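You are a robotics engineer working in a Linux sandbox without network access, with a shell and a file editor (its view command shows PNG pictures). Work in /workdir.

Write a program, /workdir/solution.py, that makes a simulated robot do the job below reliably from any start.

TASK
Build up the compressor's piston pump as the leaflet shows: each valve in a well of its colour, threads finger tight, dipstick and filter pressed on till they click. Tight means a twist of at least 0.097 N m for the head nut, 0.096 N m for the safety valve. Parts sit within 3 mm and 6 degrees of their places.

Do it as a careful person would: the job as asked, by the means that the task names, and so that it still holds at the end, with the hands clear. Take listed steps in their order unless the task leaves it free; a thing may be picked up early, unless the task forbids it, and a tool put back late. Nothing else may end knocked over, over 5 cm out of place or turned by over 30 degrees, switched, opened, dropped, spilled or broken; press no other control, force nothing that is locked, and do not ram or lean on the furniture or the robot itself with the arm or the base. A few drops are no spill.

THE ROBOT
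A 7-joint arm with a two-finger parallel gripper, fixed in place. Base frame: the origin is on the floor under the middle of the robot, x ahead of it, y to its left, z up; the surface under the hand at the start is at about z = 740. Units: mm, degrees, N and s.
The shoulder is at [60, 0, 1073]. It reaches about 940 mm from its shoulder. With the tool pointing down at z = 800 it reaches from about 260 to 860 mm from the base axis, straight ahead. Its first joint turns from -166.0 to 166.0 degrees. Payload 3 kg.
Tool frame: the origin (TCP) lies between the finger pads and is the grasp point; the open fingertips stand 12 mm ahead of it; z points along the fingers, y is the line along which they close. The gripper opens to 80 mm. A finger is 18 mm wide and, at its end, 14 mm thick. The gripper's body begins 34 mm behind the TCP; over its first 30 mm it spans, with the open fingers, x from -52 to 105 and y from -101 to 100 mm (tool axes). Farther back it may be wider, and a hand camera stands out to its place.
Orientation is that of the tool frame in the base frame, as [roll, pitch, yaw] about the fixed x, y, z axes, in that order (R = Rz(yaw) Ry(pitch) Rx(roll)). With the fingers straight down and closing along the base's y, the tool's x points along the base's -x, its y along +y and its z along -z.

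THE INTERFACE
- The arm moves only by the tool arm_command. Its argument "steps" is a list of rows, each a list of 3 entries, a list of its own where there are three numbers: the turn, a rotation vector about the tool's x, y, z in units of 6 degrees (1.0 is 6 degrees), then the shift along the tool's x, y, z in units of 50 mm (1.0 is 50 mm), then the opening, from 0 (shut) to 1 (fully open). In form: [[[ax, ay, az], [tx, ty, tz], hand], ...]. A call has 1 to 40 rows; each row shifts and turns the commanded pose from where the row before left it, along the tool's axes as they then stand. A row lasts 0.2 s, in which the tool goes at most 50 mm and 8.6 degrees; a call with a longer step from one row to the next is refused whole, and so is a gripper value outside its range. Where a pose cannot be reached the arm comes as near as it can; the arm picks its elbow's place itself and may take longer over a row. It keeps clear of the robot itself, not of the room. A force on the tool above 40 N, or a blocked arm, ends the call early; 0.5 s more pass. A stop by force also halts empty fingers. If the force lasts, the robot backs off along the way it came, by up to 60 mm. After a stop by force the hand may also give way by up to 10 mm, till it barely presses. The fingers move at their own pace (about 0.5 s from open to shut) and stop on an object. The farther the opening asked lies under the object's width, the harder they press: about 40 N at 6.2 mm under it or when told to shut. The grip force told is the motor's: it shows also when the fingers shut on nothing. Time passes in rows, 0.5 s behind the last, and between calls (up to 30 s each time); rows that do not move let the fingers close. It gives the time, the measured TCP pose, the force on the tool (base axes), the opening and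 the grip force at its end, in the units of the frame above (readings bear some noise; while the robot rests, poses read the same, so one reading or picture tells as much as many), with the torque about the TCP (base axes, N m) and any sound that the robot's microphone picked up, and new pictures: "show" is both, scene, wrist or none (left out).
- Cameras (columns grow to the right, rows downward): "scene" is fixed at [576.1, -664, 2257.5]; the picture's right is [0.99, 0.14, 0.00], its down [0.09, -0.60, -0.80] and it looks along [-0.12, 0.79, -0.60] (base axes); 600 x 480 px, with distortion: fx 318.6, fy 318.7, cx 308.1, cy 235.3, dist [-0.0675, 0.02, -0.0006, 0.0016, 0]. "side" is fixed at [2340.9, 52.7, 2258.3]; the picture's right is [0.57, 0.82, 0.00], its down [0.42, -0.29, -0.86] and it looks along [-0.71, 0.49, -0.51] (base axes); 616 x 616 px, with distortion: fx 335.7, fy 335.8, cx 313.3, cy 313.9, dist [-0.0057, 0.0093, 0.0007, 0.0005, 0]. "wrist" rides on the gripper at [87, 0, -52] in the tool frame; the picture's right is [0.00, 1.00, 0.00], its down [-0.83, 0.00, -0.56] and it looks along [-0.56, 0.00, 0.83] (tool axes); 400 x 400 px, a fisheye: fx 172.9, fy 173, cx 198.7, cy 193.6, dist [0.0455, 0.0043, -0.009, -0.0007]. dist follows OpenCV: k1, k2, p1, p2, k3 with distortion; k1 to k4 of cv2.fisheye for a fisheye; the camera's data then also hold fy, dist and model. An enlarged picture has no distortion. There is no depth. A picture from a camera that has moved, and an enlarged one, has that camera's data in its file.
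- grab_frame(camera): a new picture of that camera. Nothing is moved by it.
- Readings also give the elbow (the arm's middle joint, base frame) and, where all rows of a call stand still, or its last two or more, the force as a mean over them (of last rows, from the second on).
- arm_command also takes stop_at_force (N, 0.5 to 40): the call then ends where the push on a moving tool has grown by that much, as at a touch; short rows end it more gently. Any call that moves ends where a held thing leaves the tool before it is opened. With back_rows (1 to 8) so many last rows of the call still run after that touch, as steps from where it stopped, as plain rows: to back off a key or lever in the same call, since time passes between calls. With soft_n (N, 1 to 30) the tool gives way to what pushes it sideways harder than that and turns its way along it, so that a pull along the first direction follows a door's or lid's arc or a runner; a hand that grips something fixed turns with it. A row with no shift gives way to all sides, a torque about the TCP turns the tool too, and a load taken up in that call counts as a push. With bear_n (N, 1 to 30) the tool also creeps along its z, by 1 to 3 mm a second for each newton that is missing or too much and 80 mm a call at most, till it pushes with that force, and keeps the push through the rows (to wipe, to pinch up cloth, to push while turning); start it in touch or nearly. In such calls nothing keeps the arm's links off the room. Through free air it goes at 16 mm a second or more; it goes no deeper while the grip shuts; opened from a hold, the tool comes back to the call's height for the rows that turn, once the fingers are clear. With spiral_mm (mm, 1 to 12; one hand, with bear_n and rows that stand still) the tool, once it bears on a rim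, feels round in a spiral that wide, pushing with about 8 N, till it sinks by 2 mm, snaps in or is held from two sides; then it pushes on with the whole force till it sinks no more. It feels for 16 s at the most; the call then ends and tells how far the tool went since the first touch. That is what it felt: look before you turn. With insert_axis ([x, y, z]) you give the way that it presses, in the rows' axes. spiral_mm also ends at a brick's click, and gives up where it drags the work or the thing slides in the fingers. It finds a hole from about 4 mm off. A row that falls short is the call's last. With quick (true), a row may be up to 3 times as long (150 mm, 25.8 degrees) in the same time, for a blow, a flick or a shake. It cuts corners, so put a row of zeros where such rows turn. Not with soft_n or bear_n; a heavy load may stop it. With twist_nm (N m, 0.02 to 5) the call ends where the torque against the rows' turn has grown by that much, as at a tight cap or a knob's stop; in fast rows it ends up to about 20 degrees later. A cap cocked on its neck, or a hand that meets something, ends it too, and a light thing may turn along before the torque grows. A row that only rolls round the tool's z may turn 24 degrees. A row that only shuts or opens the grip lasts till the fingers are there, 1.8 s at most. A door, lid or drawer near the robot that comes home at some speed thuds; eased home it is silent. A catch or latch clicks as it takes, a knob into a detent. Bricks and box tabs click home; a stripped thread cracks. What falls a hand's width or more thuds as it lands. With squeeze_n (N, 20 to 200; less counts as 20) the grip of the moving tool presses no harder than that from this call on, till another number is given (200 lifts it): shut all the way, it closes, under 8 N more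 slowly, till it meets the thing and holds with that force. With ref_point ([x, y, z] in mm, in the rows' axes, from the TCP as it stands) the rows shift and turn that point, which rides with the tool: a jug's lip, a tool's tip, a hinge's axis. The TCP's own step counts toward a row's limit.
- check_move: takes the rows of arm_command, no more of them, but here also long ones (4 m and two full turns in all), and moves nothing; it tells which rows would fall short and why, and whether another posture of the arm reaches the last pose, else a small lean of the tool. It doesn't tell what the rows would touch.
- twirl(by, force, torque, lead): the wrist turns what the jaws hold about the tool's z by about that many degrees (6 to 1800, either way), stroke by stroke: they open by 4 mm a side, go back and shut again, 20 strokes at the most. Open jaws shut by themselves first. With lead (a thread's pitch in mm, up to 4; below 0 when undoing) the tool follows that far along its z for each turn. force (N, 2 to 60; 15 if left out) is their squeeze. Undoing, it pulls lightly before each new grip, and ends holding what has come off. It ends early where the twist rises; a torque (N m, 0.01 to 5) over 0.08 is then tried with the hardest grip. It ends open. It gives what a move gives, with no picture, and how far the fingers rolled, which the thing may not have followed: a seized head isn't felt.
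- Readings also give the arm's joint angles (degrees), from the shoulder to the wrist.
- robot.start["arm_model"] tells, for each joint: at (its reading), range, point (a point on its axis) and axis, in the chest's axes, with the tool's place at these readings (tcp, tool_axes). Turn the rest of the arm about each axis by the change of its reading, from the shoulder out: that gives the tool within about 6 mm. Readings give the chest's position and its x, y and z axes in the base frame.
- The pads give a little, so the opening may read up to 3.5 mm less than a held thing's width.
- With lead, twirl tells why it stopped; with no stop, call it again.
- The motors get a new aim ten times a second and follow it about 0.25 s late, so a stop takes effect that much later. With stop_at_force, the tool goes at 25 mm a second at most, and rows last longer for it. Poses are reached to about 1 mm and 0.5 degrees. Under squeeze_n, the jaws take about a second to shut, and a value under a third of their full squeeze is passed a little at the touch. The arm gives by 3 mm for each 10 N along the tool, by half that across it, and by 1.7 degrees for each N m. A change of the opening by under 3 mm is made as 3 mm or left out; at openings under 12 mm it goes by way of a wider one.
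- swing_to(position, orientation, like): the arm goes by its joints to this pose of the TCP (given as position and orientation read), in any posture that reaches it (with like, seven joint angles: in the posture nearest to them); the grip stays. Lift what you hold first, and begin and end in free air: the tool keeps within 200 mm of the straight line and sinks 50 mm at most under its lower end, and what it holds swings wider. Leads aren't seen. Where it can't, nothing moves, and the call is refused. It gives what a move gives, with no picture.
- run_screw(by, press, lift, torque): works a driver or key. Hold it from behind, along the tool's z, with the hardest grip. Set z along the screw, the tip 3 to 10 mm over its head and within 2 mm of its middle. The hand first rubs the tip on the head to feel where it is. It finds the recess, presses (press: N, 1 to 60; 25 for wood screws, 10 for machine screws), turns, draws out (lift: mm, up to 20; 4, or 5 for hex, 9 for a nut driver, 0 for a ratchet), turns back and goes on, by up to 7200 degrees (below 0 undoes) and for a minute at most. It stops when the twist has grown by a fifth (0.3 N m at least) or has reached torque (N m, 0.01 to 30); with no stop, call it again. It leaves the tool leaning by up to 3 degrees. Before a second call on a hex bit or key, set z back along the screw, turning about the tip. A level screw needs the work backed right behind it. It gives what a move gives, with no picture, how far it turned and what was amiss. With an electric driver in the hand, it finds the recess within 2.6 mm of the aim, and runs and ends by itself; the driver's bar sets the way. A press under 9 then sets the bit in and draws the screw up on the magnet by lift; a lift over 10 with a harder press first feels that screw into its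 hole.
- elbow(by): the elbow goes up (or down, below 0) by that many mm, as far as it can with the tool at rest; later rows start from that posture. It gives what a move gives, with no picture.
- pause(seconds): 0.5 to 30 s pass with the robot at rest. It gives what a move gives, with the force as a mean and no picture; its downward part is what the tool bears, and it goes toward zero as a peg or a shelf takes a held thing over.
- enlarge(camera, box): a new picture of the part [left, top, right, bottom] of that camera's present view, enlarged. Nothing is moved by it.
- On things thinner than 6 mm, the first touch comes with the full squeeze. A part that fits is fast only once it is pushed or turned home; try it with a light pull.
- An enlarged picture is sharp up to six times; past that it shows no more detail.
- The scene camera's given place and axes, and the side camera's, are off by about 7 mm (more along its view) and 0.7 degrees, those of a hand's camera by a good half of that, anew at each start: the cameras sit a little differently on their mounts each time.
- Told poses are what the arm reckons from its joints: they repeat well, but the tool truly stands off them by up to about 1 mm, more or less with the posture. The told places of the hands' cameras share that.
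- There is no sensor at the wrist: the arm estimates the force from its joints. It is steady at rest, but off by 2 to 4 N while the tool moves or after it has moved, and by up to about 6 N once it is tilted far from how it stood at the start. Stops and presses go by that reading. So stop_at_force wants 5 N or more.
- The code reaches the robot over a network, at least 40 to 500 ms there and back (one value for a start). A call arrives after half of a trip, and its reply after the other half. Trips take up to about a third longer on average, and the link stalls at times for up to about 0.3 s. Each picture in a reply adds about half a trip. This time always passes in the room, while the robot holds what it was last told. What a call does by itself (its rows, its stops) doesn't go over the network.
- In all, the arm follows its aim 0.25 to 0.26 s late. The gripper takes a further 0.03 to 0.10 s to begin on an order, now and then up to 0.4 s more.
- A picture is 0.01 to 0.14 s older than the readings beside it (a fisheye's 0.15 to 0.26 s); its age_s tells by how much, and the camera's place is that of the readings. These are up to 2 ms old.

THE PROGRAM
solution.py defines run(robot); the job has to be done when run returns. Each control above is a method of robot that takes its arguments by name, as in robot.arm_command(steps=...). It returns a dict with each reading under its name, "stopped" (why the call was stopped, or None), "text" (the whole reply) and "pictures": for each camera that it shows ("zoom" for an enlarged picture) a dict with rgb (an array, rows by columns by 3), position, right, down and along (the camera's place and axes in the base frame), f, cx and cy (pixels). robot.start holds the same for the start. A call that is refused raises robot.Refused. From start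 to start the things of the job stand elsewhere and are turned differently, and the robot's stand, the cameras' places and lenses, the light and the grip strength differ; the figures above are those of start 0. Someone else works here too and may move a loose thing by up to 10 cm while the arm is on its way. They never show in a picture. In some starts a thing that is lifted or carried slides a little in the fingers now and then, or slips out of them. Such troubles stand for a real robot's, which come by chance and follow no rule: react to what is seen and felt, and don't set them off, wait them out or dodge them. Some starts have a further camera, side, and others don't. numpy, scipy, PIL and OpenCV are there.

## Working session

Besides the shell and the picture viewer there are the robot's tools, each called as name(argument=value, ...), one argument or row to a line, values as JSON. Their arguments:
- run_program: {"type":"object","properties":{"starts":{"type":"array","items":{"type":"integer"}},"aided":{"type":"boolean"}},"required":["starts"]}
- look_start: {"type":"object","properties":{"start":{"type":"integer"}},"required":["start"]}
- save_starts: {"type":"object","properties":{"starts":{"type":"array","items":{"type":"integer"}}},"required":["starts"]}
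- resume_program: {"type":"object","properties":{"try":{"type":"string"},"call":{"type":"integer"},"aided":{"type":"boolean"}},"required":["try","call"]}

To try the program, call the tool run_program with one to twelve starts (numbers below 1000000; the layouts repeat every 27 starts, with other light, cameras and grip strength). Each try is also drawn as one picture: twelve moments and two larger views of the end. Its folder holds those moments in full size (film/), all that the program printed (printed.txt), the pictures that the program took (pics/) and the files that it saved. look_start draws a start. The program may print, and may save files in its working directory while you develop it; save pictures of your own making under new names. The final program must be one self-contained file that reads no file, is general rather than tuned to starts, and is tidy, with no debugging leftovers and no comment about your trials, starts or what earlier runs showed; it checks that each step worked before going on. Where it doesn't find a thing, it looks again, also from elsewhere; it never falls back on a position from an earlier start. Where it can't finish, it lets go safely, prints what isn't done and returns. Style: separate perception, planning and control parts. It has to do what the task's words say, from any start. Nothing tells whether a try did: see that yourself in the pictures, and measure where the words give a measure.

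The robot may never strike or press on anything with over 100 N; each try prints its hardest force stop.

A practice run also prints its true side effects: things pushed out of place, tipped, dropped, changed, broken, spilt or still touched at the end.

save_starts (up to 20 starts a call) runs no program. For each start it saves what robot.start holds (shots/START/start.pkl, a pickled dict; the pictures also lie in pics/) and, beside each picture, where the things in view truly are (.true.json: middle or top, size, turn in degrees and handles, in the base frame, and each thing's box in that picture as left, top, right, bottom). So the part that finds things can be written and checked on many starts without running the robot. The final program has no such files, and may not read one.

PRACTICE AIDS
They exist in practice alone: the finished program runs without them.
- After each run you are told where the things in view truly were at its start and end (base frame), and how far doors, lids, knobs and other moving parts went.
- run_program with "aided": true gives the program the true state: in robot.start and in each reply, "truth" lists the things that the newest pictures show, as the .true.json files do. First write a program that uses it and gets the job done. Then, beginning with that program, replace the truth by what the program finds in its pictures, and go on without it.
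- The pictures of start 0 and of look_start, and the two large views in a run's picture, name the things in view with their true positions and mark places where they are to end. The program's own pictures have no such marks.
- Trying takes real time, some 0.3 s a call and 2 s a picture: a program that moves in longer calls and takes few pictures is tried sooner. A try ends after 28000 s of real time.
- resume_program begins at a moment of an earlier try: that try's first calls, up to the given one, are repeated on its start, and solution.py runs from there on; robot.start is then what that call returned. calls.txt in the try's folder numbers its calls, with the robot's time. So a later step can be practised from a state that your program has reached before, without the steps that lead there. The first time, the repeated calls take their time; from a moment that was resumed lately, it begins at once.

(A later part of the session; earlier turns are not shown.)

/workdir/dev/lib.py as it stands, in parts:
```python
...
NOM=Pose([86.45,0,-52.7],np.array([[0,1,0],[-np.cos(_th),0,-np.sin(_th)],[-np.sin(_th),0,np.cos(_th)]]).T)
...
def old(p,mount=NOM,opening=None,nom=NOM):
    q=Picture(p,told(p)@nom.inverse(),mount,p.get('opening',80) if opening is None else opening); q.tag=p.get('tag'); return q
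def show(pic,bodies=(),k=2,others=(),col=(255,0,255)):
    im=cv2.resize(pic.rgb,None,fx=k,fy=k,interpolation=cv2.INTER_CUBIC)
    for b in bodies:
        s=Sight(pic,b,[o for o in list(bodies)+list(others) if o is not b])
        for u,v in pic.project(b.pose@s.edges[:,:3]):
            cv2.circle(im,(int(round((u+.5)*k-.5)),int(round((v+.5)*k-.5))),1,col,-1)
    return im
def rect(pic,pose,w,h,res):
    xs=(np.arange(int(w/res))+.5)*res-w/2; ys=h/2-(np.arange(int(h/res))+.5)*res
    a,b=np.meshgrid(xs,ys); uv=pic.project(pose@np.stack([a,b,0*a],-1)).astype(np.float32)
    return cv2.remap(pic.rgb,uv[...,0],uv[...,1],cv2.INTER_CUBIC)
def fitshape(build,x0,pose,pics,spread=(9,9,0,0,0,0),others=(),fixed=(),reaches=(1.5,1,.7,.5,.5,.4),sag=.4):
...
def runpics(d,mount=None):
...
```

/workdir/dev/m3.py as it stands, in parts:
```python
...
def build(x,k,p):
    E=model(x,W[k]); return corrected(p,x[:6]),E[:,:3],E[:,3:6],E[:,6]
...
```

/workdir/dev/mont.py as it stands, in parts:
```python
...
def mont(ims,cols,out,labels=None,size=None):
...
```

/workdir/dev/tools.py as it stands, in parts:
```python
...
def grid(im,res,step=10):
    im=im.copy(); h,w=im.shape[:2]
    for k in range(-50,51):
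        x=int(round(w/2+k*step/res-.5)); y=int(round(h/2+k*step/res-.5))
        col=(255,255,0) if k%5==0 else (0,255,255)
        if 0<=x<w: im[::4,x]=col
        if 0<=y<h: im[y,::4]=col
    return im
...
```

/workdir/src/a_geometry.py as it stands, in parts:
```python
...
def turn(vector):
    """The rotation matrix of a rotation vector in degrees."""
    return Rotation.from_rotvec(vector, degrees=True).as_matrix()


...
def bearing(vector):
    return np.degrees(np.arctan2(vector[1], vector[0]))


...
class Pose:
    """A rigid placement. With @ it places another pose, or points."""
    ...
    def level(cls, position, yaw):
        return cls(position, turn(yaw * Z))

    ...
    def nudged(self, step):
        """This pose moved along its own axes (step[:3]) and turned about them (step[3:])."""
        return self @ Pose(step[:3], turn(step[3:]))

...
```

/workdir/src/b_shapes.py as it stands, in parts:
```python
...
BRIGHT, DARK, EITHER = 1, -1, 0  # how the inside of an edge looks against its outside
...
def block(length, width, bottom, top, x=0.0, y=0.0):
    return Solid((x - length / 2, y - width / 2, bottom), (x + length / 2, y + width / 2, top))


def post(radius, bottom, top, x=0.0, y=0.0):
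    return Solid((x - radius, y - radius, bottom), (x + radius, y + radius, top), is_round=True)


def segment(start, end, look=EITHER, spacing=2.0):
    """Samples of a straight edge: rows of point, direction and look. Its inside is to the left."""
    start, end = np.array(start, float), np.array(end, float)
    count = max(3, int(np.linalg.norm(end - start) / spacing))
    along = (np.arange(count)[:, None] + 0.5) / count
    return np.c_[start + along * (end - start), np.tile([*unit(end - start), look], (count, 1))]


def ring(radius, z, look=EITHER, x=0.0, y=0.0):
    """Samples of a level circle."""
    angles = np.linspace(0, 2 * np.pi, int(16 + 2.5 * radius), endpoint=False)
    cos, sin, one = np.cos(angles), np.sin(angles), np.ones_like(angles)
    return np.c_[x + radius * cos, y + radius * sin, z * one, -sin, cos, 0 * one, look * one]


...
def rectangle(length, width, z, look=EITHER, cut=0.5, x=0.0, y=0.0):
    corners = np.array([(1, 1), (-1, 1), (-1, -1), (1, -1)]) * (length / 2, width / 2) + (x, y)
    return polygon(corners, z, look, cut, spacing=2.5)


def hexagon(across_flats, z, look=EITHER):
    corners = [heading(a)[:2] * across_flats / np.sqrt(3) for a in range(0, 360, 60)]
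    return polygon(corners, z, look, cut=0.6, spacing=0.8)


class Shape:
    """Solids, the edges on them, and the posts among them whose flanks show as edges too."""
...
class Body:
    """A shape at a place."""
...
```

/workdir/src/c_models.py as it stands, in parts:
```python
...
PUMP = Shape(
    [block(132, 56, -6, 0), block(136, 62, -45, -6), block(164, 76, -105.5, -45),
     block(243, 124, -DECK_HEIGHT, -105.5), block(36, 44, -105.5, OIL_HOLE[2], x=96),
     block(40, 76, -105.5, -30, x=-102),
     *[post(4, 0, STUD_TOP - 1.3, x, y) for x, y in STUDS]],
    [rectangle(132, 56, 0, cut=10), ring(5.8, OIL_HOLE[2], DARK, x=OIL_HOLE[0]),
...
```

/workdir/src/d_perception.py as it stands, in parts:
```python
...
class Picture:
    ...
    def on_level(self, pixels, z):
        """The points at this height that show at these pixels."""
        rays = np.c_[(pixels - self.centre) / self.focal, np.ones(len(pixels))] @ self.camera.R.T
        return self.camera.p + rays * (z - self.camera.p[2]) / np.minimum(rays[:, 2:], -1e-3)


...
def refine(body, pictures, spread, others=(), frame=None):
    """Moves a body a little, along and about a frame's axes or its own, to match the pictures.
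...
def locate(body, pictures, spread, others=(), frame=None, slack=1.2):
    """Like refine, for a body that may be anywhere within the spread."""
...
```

View /workdir/view/a.png

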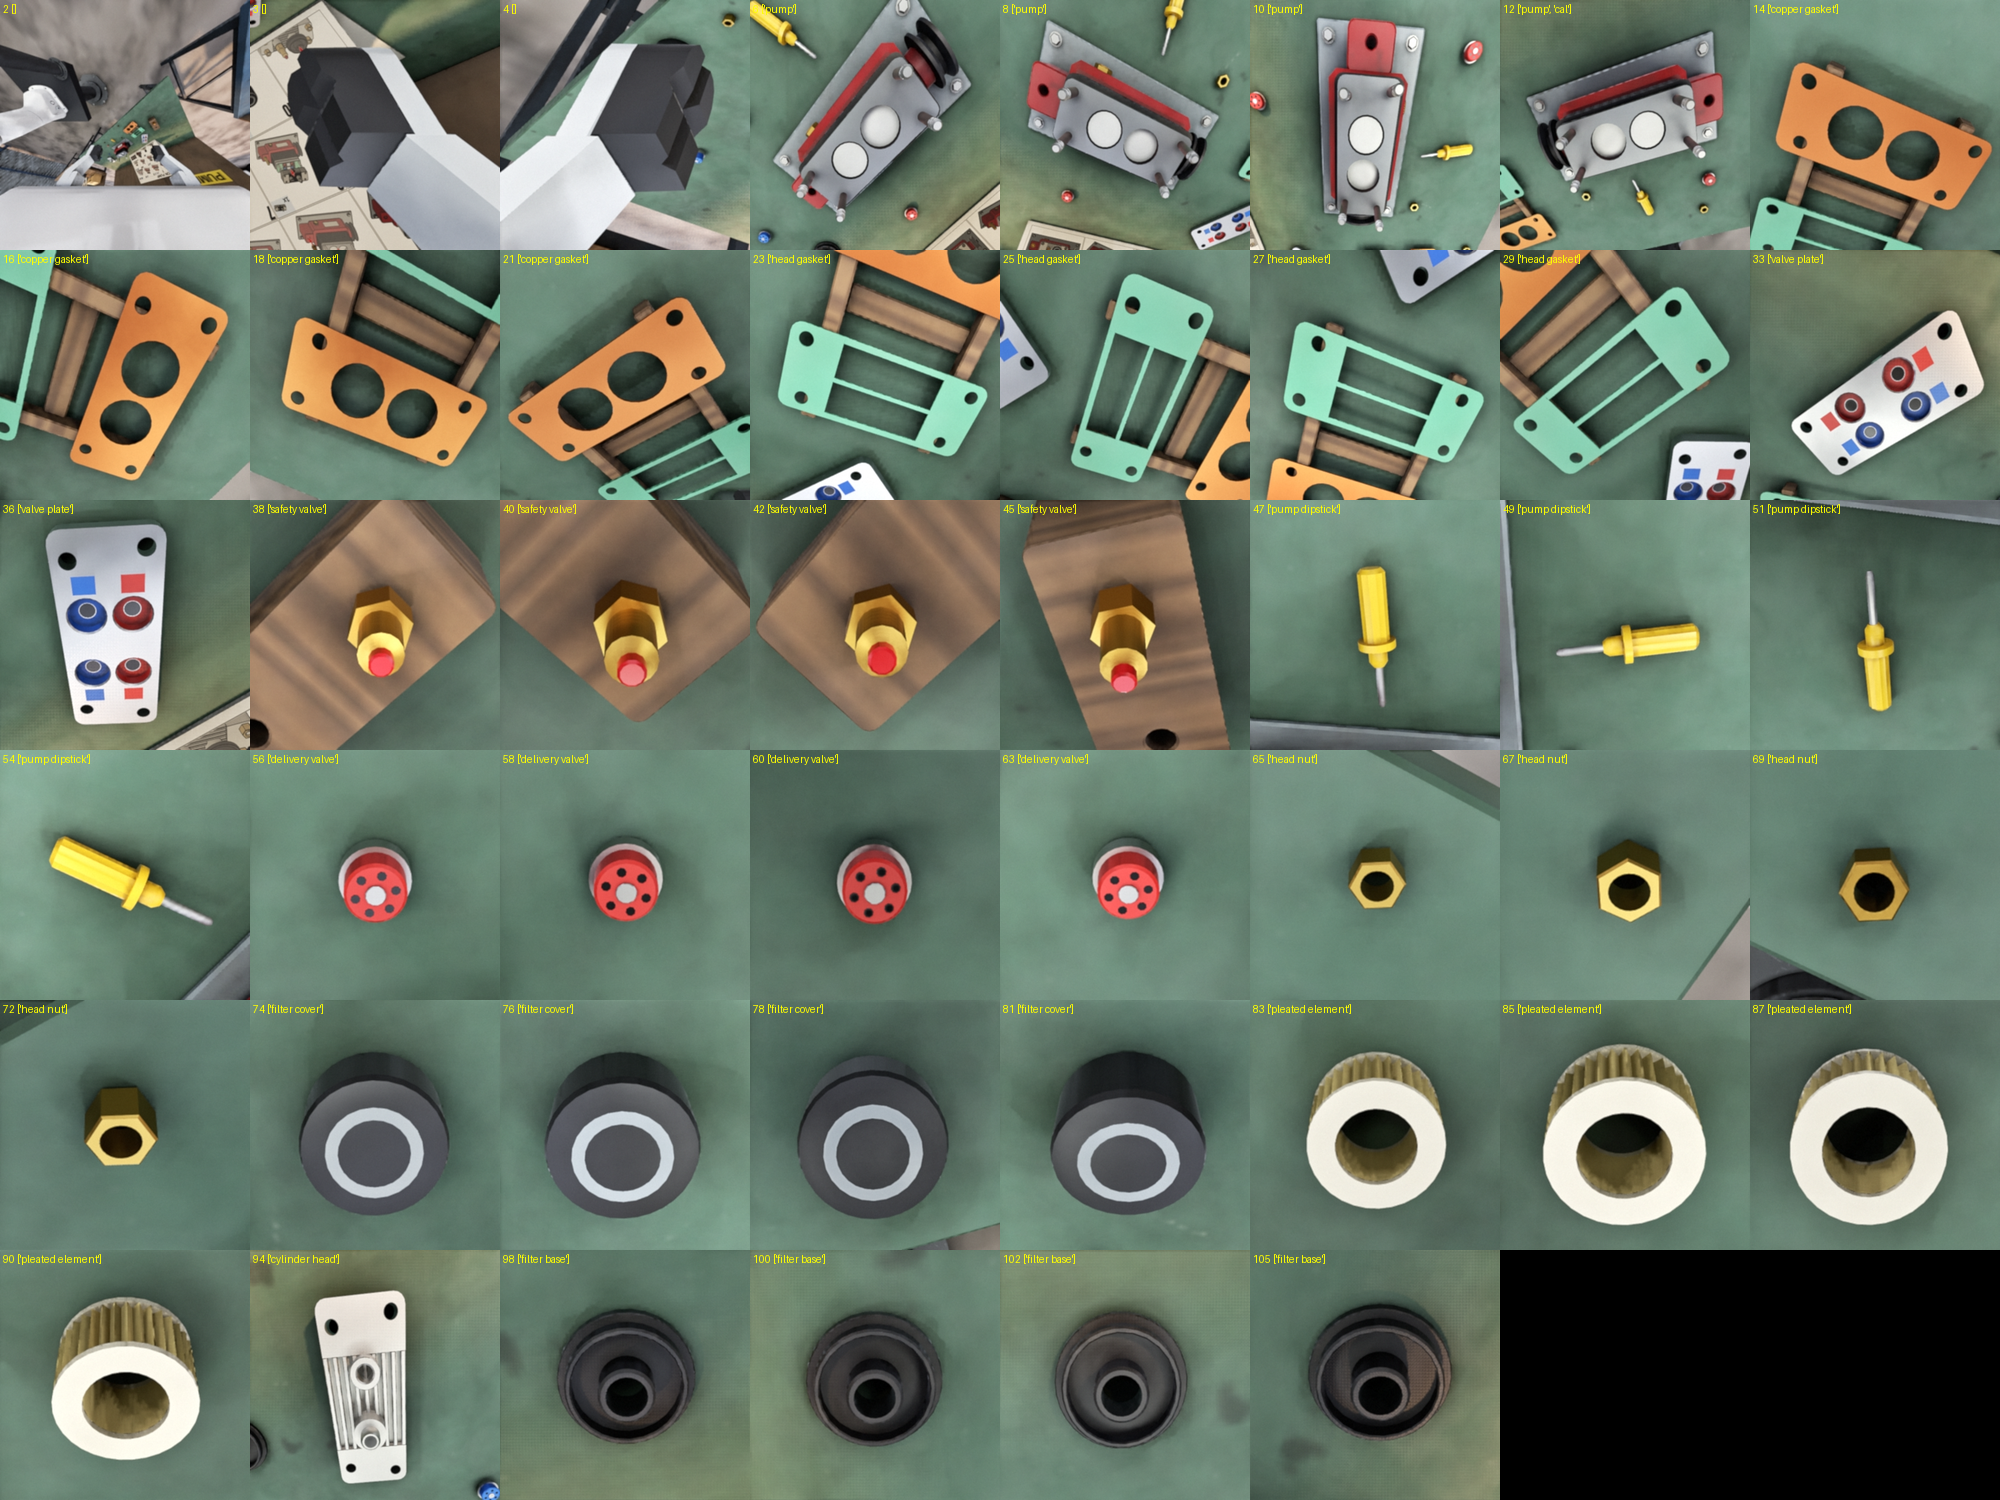

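```bash
cd /workdir/dev; cat > t3.py <<'E'
from lib import *
import sys
P,log=runpics('011')
M=Pose([83.5,-3.33,-46.33],NOM.R@turn([0,.22,-.05]))
T5={p['tag']:old(p,M) for p in pickle.load(open('../runs/005_start2/log.pkl','rb'))}
ims=[]
def go(name,build,x0,spread=(9,9,0,0,0,0),z=740,extra=(),pose=None,others=(),**kw):
    if sys.argv[1:] and not any(a in name for a in sys.argv[1:]): return
    Q=[p for p in P if name in p.tags]; mid=Q[0].on_level(np.array([[200.,200]]),750)[0]
    o=min(Q[0].tags[name]['t'],key=lambda o:np.linalg.norm(np.array(o['centre'])-mid)); Q+=[T5[t] for t in extra]
    p=np.array(o['centre'],float); p[2]=z; print(name,o['centre'],o['yaw'])
    pose=pose or Pose.level(p,o['yaw'])
    pose,a=refine(Body(build(**x0),pose),Q,np.array(spread)/3,others)
    sh,pose=fitshape(build,x0,pose,Q,spread,others,**kw); ims.extend(show(q,[Body(sh,ps)],others=others) for q,ps in list(zip(Q,pose))[-2:])
def valve(r0,z0,r1,z1,r2,z2,r3,z3):
    return Shape([post(r0,0,z0),post(r1,z0,z1)],[ring(r0,z0),ring(r0,0),ring(r2,z2),ring(r3,z3),ring(r1,z0),ring(r1,z1)],[post(r0,0,z0),post(r1,z0,z1)])
go('delivery valve',valve,dict(r0=10,z0=5.5,r1=8.5,z1=13.2,r2=7.7,z2=14,r3=2.6,z3=15))
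def nut(af,h,r,af2):
    return Shape([post(6.5,0,10)],[hexagon(af,0),hexagon(af2,h),ring(r,h,DARK)])
go('head nut',nut,dict(af=13,h=10,r=4.3,af2=12.2),spread=(9,9,0,0,0,30))
def elem(r,h,ri,r0): return Shape([post(r,0,h)],[ring(r,h,BRIGHT),ring(ri,h,DARK),ring(r0,0)])
go('pleated element',elem,dict(r=17.9,h=22,ri=10.5,r0=18))
def cover(r,h,a,b,hr,rt): return Shape([post(r,0,h)],[ring(r,0),ring(rt,h),ring(a,hr,BRIGHT),ring(b,hr,DARK)],[post(r,0,h)])
go('filter cover',cover,dict(r=25,h=27.7,a=16,b=12,hr=28,rt=25))
def base(r,z0,r1,r1i,z1,r2,r2i,z2): return Shape([post(r,0,z0),post(r1,z0,z1),post(r2,z0,z2)],[ring(r,0),ring(r,z0),ring(r1,z1),ring(r1i,z1),ring(r2,z2),ring(r2i,z2)])
go('filter base',base,dict(r=25,z0=4,r1=22,r1i=20,z1=11,r2=9.1,r2i=7.2,z2=18))
def holes(r,z,xa,xb,y): return [ring(r,z,DARK,s*xa,-y) for s in(1,-1)]+[ring(r,z,DARK,s*xb,y) for s in(1,-1)]
def copper(L,W,h,r,xa,xb,y,R,xr): return Shape([block(L,W,0,h)],[rectangle(L,W,h,BRIGHT,9),*holes(r,h,xa,xb,y),*[ring(R,h,DARK,s*xr) for s in(1,-1)]])
go('copper gasket',copper,dict(L=132,W=56,h=1.5,r=4.4,xa=56,xb=51,y=19,R=17.7,xr=20),spread=(9,9,0,0,0,9),z=754)
def mint(L,W,h,r,xa,xb,y,wl,w0,w1): return Shape([block(L,W,0,h)],[rectangle(L,W,h,BRIGHT,9),*holes(r,h,xa,xb,y),*[rectangle(wl,w1-w0,h,DARK,2,y=s*(w0+w1)/2) for s in(1,-1)]])
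go('head gasket',mint,dict(L=132,W=56,h=1.5,r=4.4,xa=56,xb=51,y=19,wl=67,w0=1.5,w1=23.7),spread=(9,9,0,0,0,9),z=754)
def plate(L,W,h,r,xa,xb,y,R,xr,yr,sx,sy,sl,sw,pr,pz): return Shape([block(L,W,0,h)],[rectangle(L,W,h,BRIGHT,9),*holes(r,h,xa,xb,y),*[e for s in(1,-1) for t in(1,-1) for e in(ring(R,h,DARK,s*xr,t*yr),rectangle(sl,sw,h,DARK,1,s*sx,t*sy))]])
go('valve plate',plate,dict(L=132,W=56,h=10,r=4.4,xa=56,xb=51,y=19,R=10.5,xr=20,yr=12.5,sx=38,sy=12.5,sl=9,sw=11,pr=0,pz=0),spread=(9,9,0,0,0,9),extra=['plate_top','plate_obl'])
def head(L,W,h,r,xa,xb,y,bx,by,br,bi,bz,sx,sy,sr,si,sz,pr,pz): return Shape([block(L,W,0,h),post(br,h,bz,bx,by),post(pr,h,pz,sx,sy),post(sr,pz,sz,sx,sy)],[rectangle(L,W,h,BRIGHT,9),*holes(r,h,xa,xb,y),ring(br,bz,EITHER,bx,by),ring(bi,bz,DARK,bx,by),ring(si,sz,DARK,sx,sy),ring(pr,pz,EITHER,sx,sy)])
go('cylinder head',head,dict(L=132,W=56,h=28,r=4.4,xa=56,xb=51,y=19,bx=22,by=0,br=9.5,bi=5,bz=42,sx=-20,sy=0,sr=6.5,si=4,sz=54,pr=12,pz=40),spread=(9,9,0,0,0,9),extra=['head_top','head_obl'],reaches=(3,2,2,1.5,1,.7,.5,.5))
def safety(af,z0,z1,r,z2,r3,z3): return Shape([post(af/2,z0,z1),post(r,z1,z2),post(r3,z2,z3)],[hexagon(af,z1),hexagon(af,z0),ring(r,z2),ring(r3,z3)],[post(r,z1,z2),post(r3,z2,z3)])
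go('safety valve',safety,dict(af=17,z0=9,z1=19,r=6.5,z2=38,r3=3.5,z3=44),spread=(9,9,0,0,0,9),z=771,reaches=(3,2,2,1.5,1,.7,.5,.5))
mont(ims,4 if len(ims)>4 else 2,'../view/a.png',size=500 if len(ims)>4 else 800)
E
python t3.py
```

```text
delivery valve [483.0, 334.0, 747.0] 142.0
pose [482.93 334.75 740.  ] 142.0 med 0.2 sag [0.25 0.3  0.06] 
    r0=10.02(0.02) z0=7.16(0.11) r1=8.49(0.01) z1=14.80(0.11) r2=8.51(0.02) z2=14.80(0.11) r3=2.67(0.02) z3=16.33(0.12)
head nut [209.0, 469.0, 745.0] 46.0
pose [208.4 469.  740. ] 45.76 med 0.15 sag [0.24 0.22 0.13] 
    af=12.20(0.10) h=10.98(0.12) r=4.27(0.01) af2=12.09(0.03)
pleated element [679.0, 162.0, 751.0] 74.0
pose [677.94 162.92 740.  ] 74.0 med 0.25 sag [0.18 0.22 0.22] 
    r=18.00(0.02) h=22.24(0.09) ri=10.65(0.01) r0=17.95(0.04)
filter cover [501.0, 216.0, 754.0] 163.0
pose [500.81 216.35 740.  ] 163.0 med 0.27 sag [0.15 0.29 0.15] 
    r=24.79(0.03) h=24.62(0.11) a=16.00(0.02) b=11.80(0.02) hr=29.04(0.10) rt=24.94(0.02)
filter base [706.0, 425.0, 749.0] 143.0
pose [705.37 426.19 740.  ] 143.0 med 0.32 sag [0.37 0.24 0.18] 
    r=25.01(0.02) z0=4.62(0.13) r1=21.80(0.02) r1i=20.01(0.02) z1=10.56(0.11) r2=9.02(0.02) r2i=7.24(0.02) z2=18.02(0.11)
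copper gasket [223.0, 575.0, 755.0] -38.0
pose [222.73 575.24 754.  ] -38.58 med 0.12 sag [0.22 0.13 0.12] 
    L=132.22(0.13) W=56.29(0.07) h=1.88(0.16) r=4.33(0.02) xa=55.98(0.06) xb=50.96(0.06) y=19.01(0.03) R=17.66(0.02) xr=19.97(0.03)
head gasket [282.0, 650.0, 755.0] -38.0
pose [282.19 650.76 754.  ] -38.56 med 0.12 sag [0.29 0.28 0.12] 
    L=132.20(0.14) W=56.27(0.07) h=1.91(0.20) r=4.31(0.02) xa=55.99(0.06) xb=50.95(0.06) y=19.02(0.03) wl=67.47(0.10) w0=1.53(0.03) w1=23.84(0.04)
valve plate [371.0, 737.0, 745.0] -170.0
pose [370.72 737.32 740.  ] -169.76 med 0.17 sag [0.33 0.33 0.1 ] 
    L=132.51(0.16) W=56.50(0.07) h=9.97(0.17) r=4.24(0.03) xa=56.10(0.07) xb=51.04(0.07) y=19.03(0.04) R=10.99(0.02) xr=20.01(0.04) yr=12.52(0.03) sx=38.04(0.06) sy=12.51(0.05) sl=9.78(0.10) sw=11.80(0.10) pr=0.05(1.41) pz=0.05(1.41)
cylinder head [793.0, 337.0, 767.0] 30.0
pose [792.04 338.27 740.  ] 30.05 med 0.29 sag [0.04 0.14 0.08] 
    L=132.38(0.17) W=56.20(0.10) h=26.00(0.23) r=4.20(0.03) xa=56.02(0.09) xb=51.01(0.08) y=19.06(0.05) bx=23.87(0.08) by=-0.07(0.07) br=9.65(0.05) bi=5.25(0.07) bz=39.14(0.23) sx=-18.43(0.11) sy=-0.06(0.08) sr=6.55(1.41) si=4.16(0.07) sz=56.43(0.27) pr=12.64(0.08) pz=39.95(0.37)
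safety valve [149.0, 754.0, 793.0] -52.0
pose [148.8  754.89 771.  ] -52.08 med 0.22 sag [0.43 0.1  0.05] 
    af=17.11(0.03) z0=9.79(0.18) z1=21.63(0.16) r=6.44(0.01) z2=37.56(0.15) r3=3.40(0.02) z3=43.84(0.15)
```

View /workdir/view/a.png

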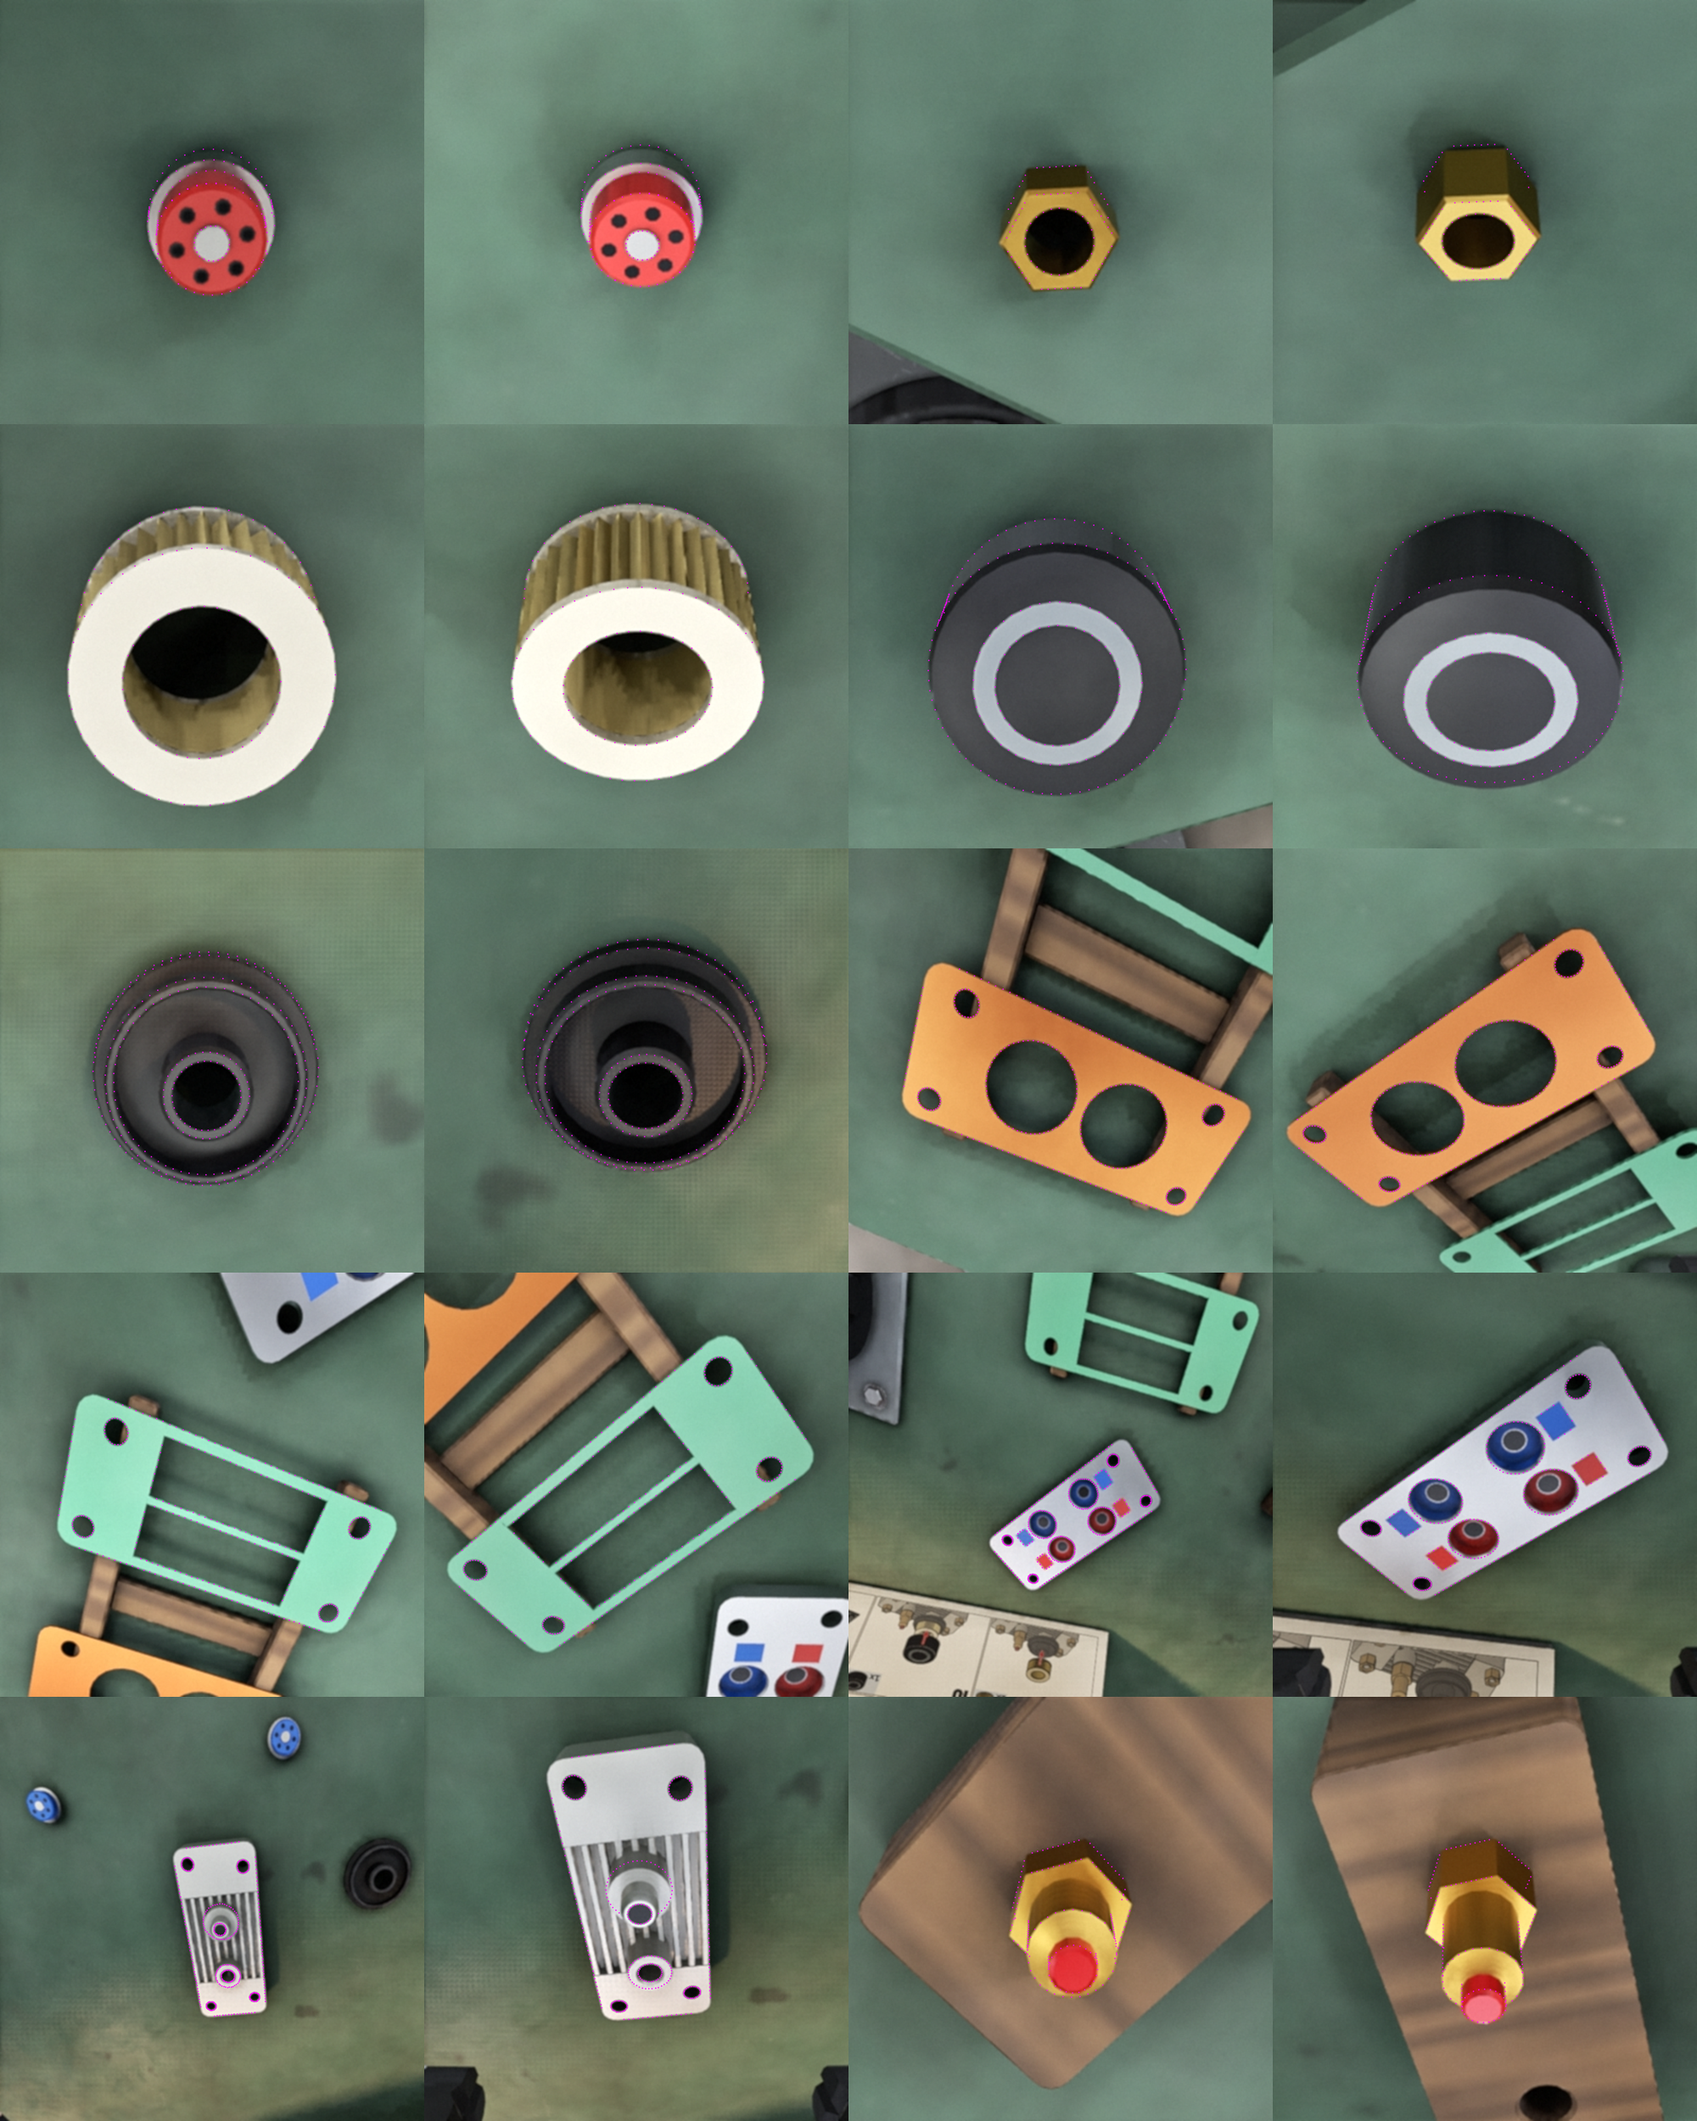

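```bash
cd /workdir/dev; cat > t4.py <<'E'
from lib import *
P,log=runpics('011')
Q=[p for p in P if 'pump dipstick' in p.tags]
M=Pose([83.5,-3.33,-46.33],NOM.R@turn([0,.22,-.05]))
T5={p['tag']:old(p,M) for p in pickle.load(open('../runs/005_start2/log.pkl','rb'))}
ims=[]
for yaw in(-58-90,):
  for q in Q+[T5['dip_top'],T5['dip_obl']]:
    ims.append(tools.grid(rect(q,Pose.level([403,412,750],yaw),90,30,.1),.1))
mont(ims,2,'../view/a.png')
E
python t4.py
```

```text
(no output)
```

View /workdir/view/a.png

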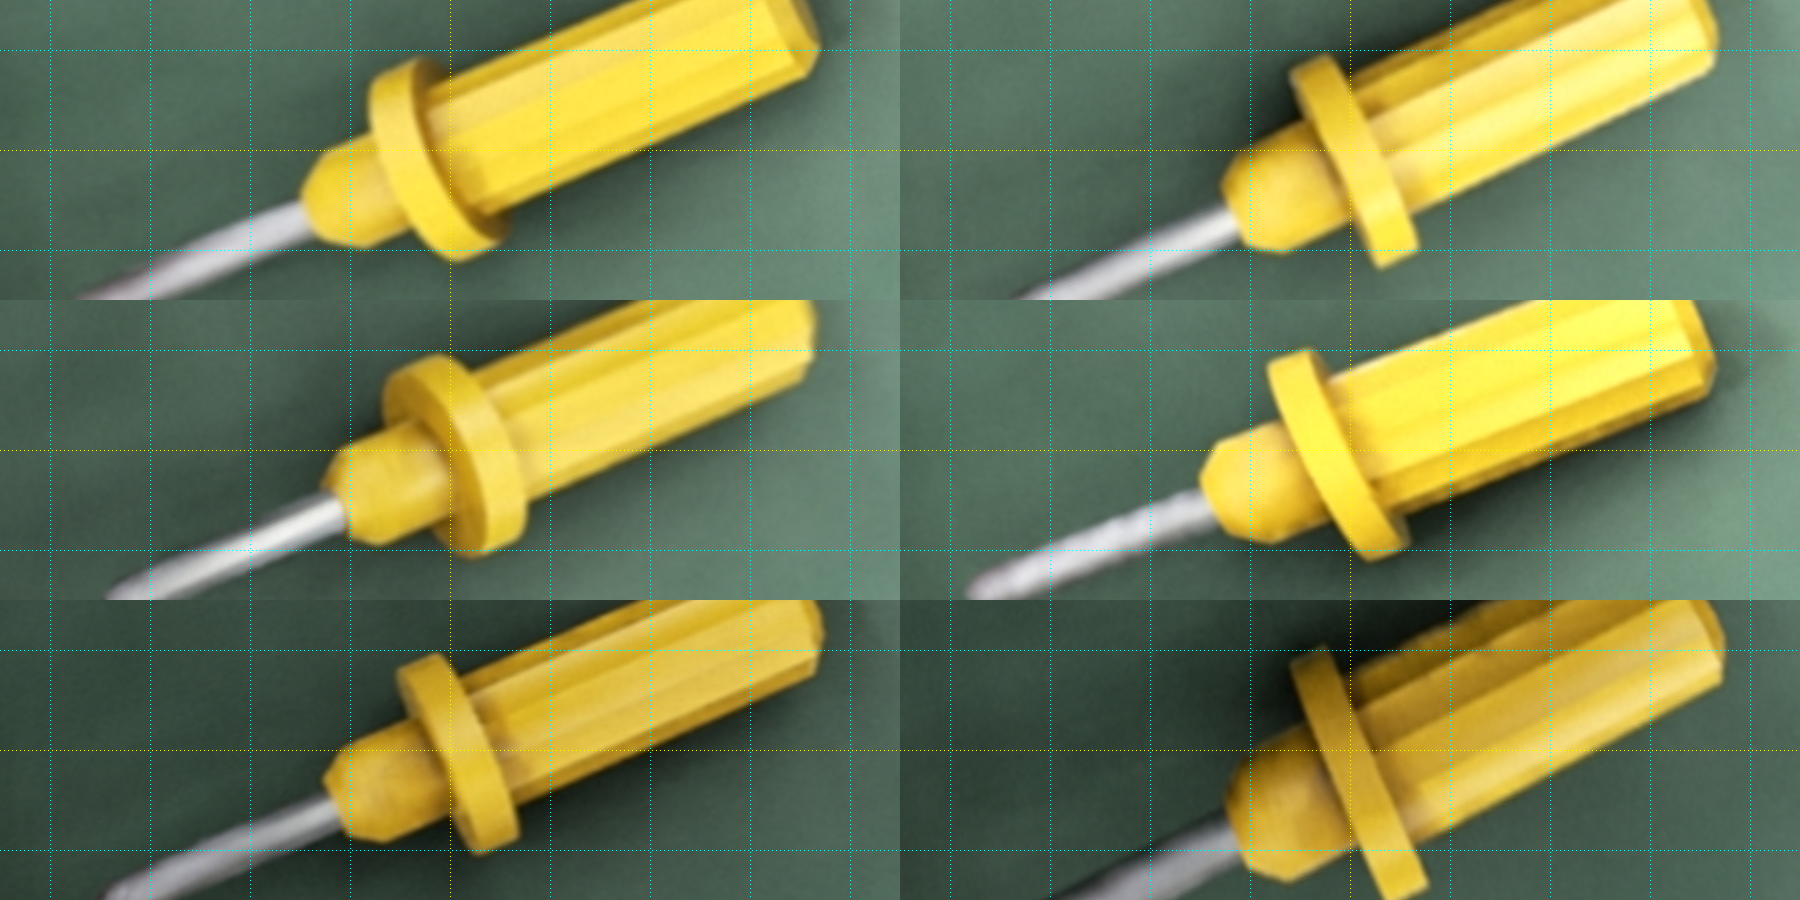

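```bash
cd /workdir/dev; cat > t4.py <<'E'
from lib import *
P,log=runpics('011')
Q=[p for p in P if 'pump dipstick' in p.tags]
M=Pose([83.5,-3.33,-46.33],NOM.R@turn([0,.22,-.05]))
T5={p['tag']:old(p,M) for p in pickle.load(open('../runs/005_start2/log.pkl','rb'))}
Q+=[T5['dip_top'],T5['dip_obl']]
def dip(z0,r0,z1,r1,z1b,r1b,r2,z2,r3,z3,r4,z4):
    S=[post(r0,z0+1,z1),post(r1,z1b,0),post(r2,0,z2),post(r3,z2,z3)]
    return Shape(S,[ring(r2,0),ring(r2,z2),ring(r1b,z1),ring(r3,z3),ring(r4,z4),ring(1.,z0)],S)
pose=Pose([403,412,750.3],turn(-125*Z)@turn(95*Y)); pose=pose.nudged([0,0,-2,0,0,0])
x0=dict(z0=-36,r0=2,z1=-11,r1=5.4,z1b=-7.5,r1b=3.5,r2=10,z2=4,r3=6.6,z3=38.5,r4=5,z4=40)
pose,a=locate(Body(dip(**x0),pose),Q,(1,2,3,3,2,0)); print(a)
sh,ps=fitshape(dip,x0,pose,Q,(9,9,9,9,9,0),reaches=(2,1.5,1,.7,.5,.5,.4),fixed=['z1b'])
print(ps[0].tilt,bearing(ps[0].R[:,2]))
ims=[show(q,[Body(sh,p)],k=3) for q,p in zip(Q,ps)]
mont([im[150:1050,150:1050] for im in ims],3,'../view/a.png',size=660)
c=dict(log[12]['tags'])['cal']; pump=Pose(*c['pump']); PP=[p for p in P if 'pump' in p.tags]
PP+= [old(z,M) for z in pickle.load(open('../runs/006_start2/log.pkl','rb'))[:12]]
def pm(L,W,R,xa,xb,y,sr,sz,ox,oz,orr,bl,bw,bz,bx,ex,ew,xr):
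    return Shape(PUMP.solids,[rectangle(L,W,0,cut=10),ring(orr,oz,DARK,x=ox),*[ring(R,0,DARK,s*xr) for s in(1,-1)],*[ring(sr,sz,EITHER,s*a,b) for s in(1,-1) for a,b in((xa,-y),(xb,y))],rectangle(bl,bw,bz,x=bx),segment((ex,-ew+5,oz),(ex,ew-5,oz)),segment((ex-5,ew,oz),(85,ew,oz)),segment((85,-ew,oz),(ex-5,-ew,oz))])
sh,ps=fitshape(pm,dict(L=132,W=56,R=18,xa=56,xb=51,y=19,sr=2.7,sz=49.6,ox=97,oz=-55.7,orr=5.8,bl=243,bw=124,bz=-105.5,bx=0,ex=114,ew=21,xr=20),pump,PP,(9,9,9,0,0,9),reaches=(3,2,1.5,1,.7,.5,.5))
mont([show(q,[Body(sh,p)]) for q,p in list(zip(PP,ps))[::3]],3,'../view/b.png',size=660)
E
python t4.py
```

```text
0.5150769230769211
pose [403.77 414.34 751.66] 55.12 med 0.3 sag [0.32 0.42 0.17] 
    z0=-35.58(0.07) r0=1.71(0.03) z1=-10.78(0.05) r1=5.12(0.04) r1b=3.02(0.10) r2=9.96(0.04) z2=4.20(0.04) r3=7.00(0.02) z3=38.07(0.06) r4=5.11(0.08) z4=40.03(0.06)
95.59792608276614 -124.53804067402312
pose [494.48 495.77 851.08] -45.05 med 0.3 sag [0.92 0.4  0.59] 
    L=132.34(0.09) W=56.49(0.04) R=17.91(0.02) xa=56.15(0.04) xb=51.11(0.04) y=19.05(0.02) sr=2.69(0.01) sz=49.39(0.06) ox=97.60(0.09) oz=-56.34(0.15) orr=5.93(0.05) bl=246.45(0.29) bw=125.51(0.13) bz=-109.66(0.33) bx=-0.32(0.06) ex=112.57(0.12) ew=22.39(0.06) xr=20.02(0.02)
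```

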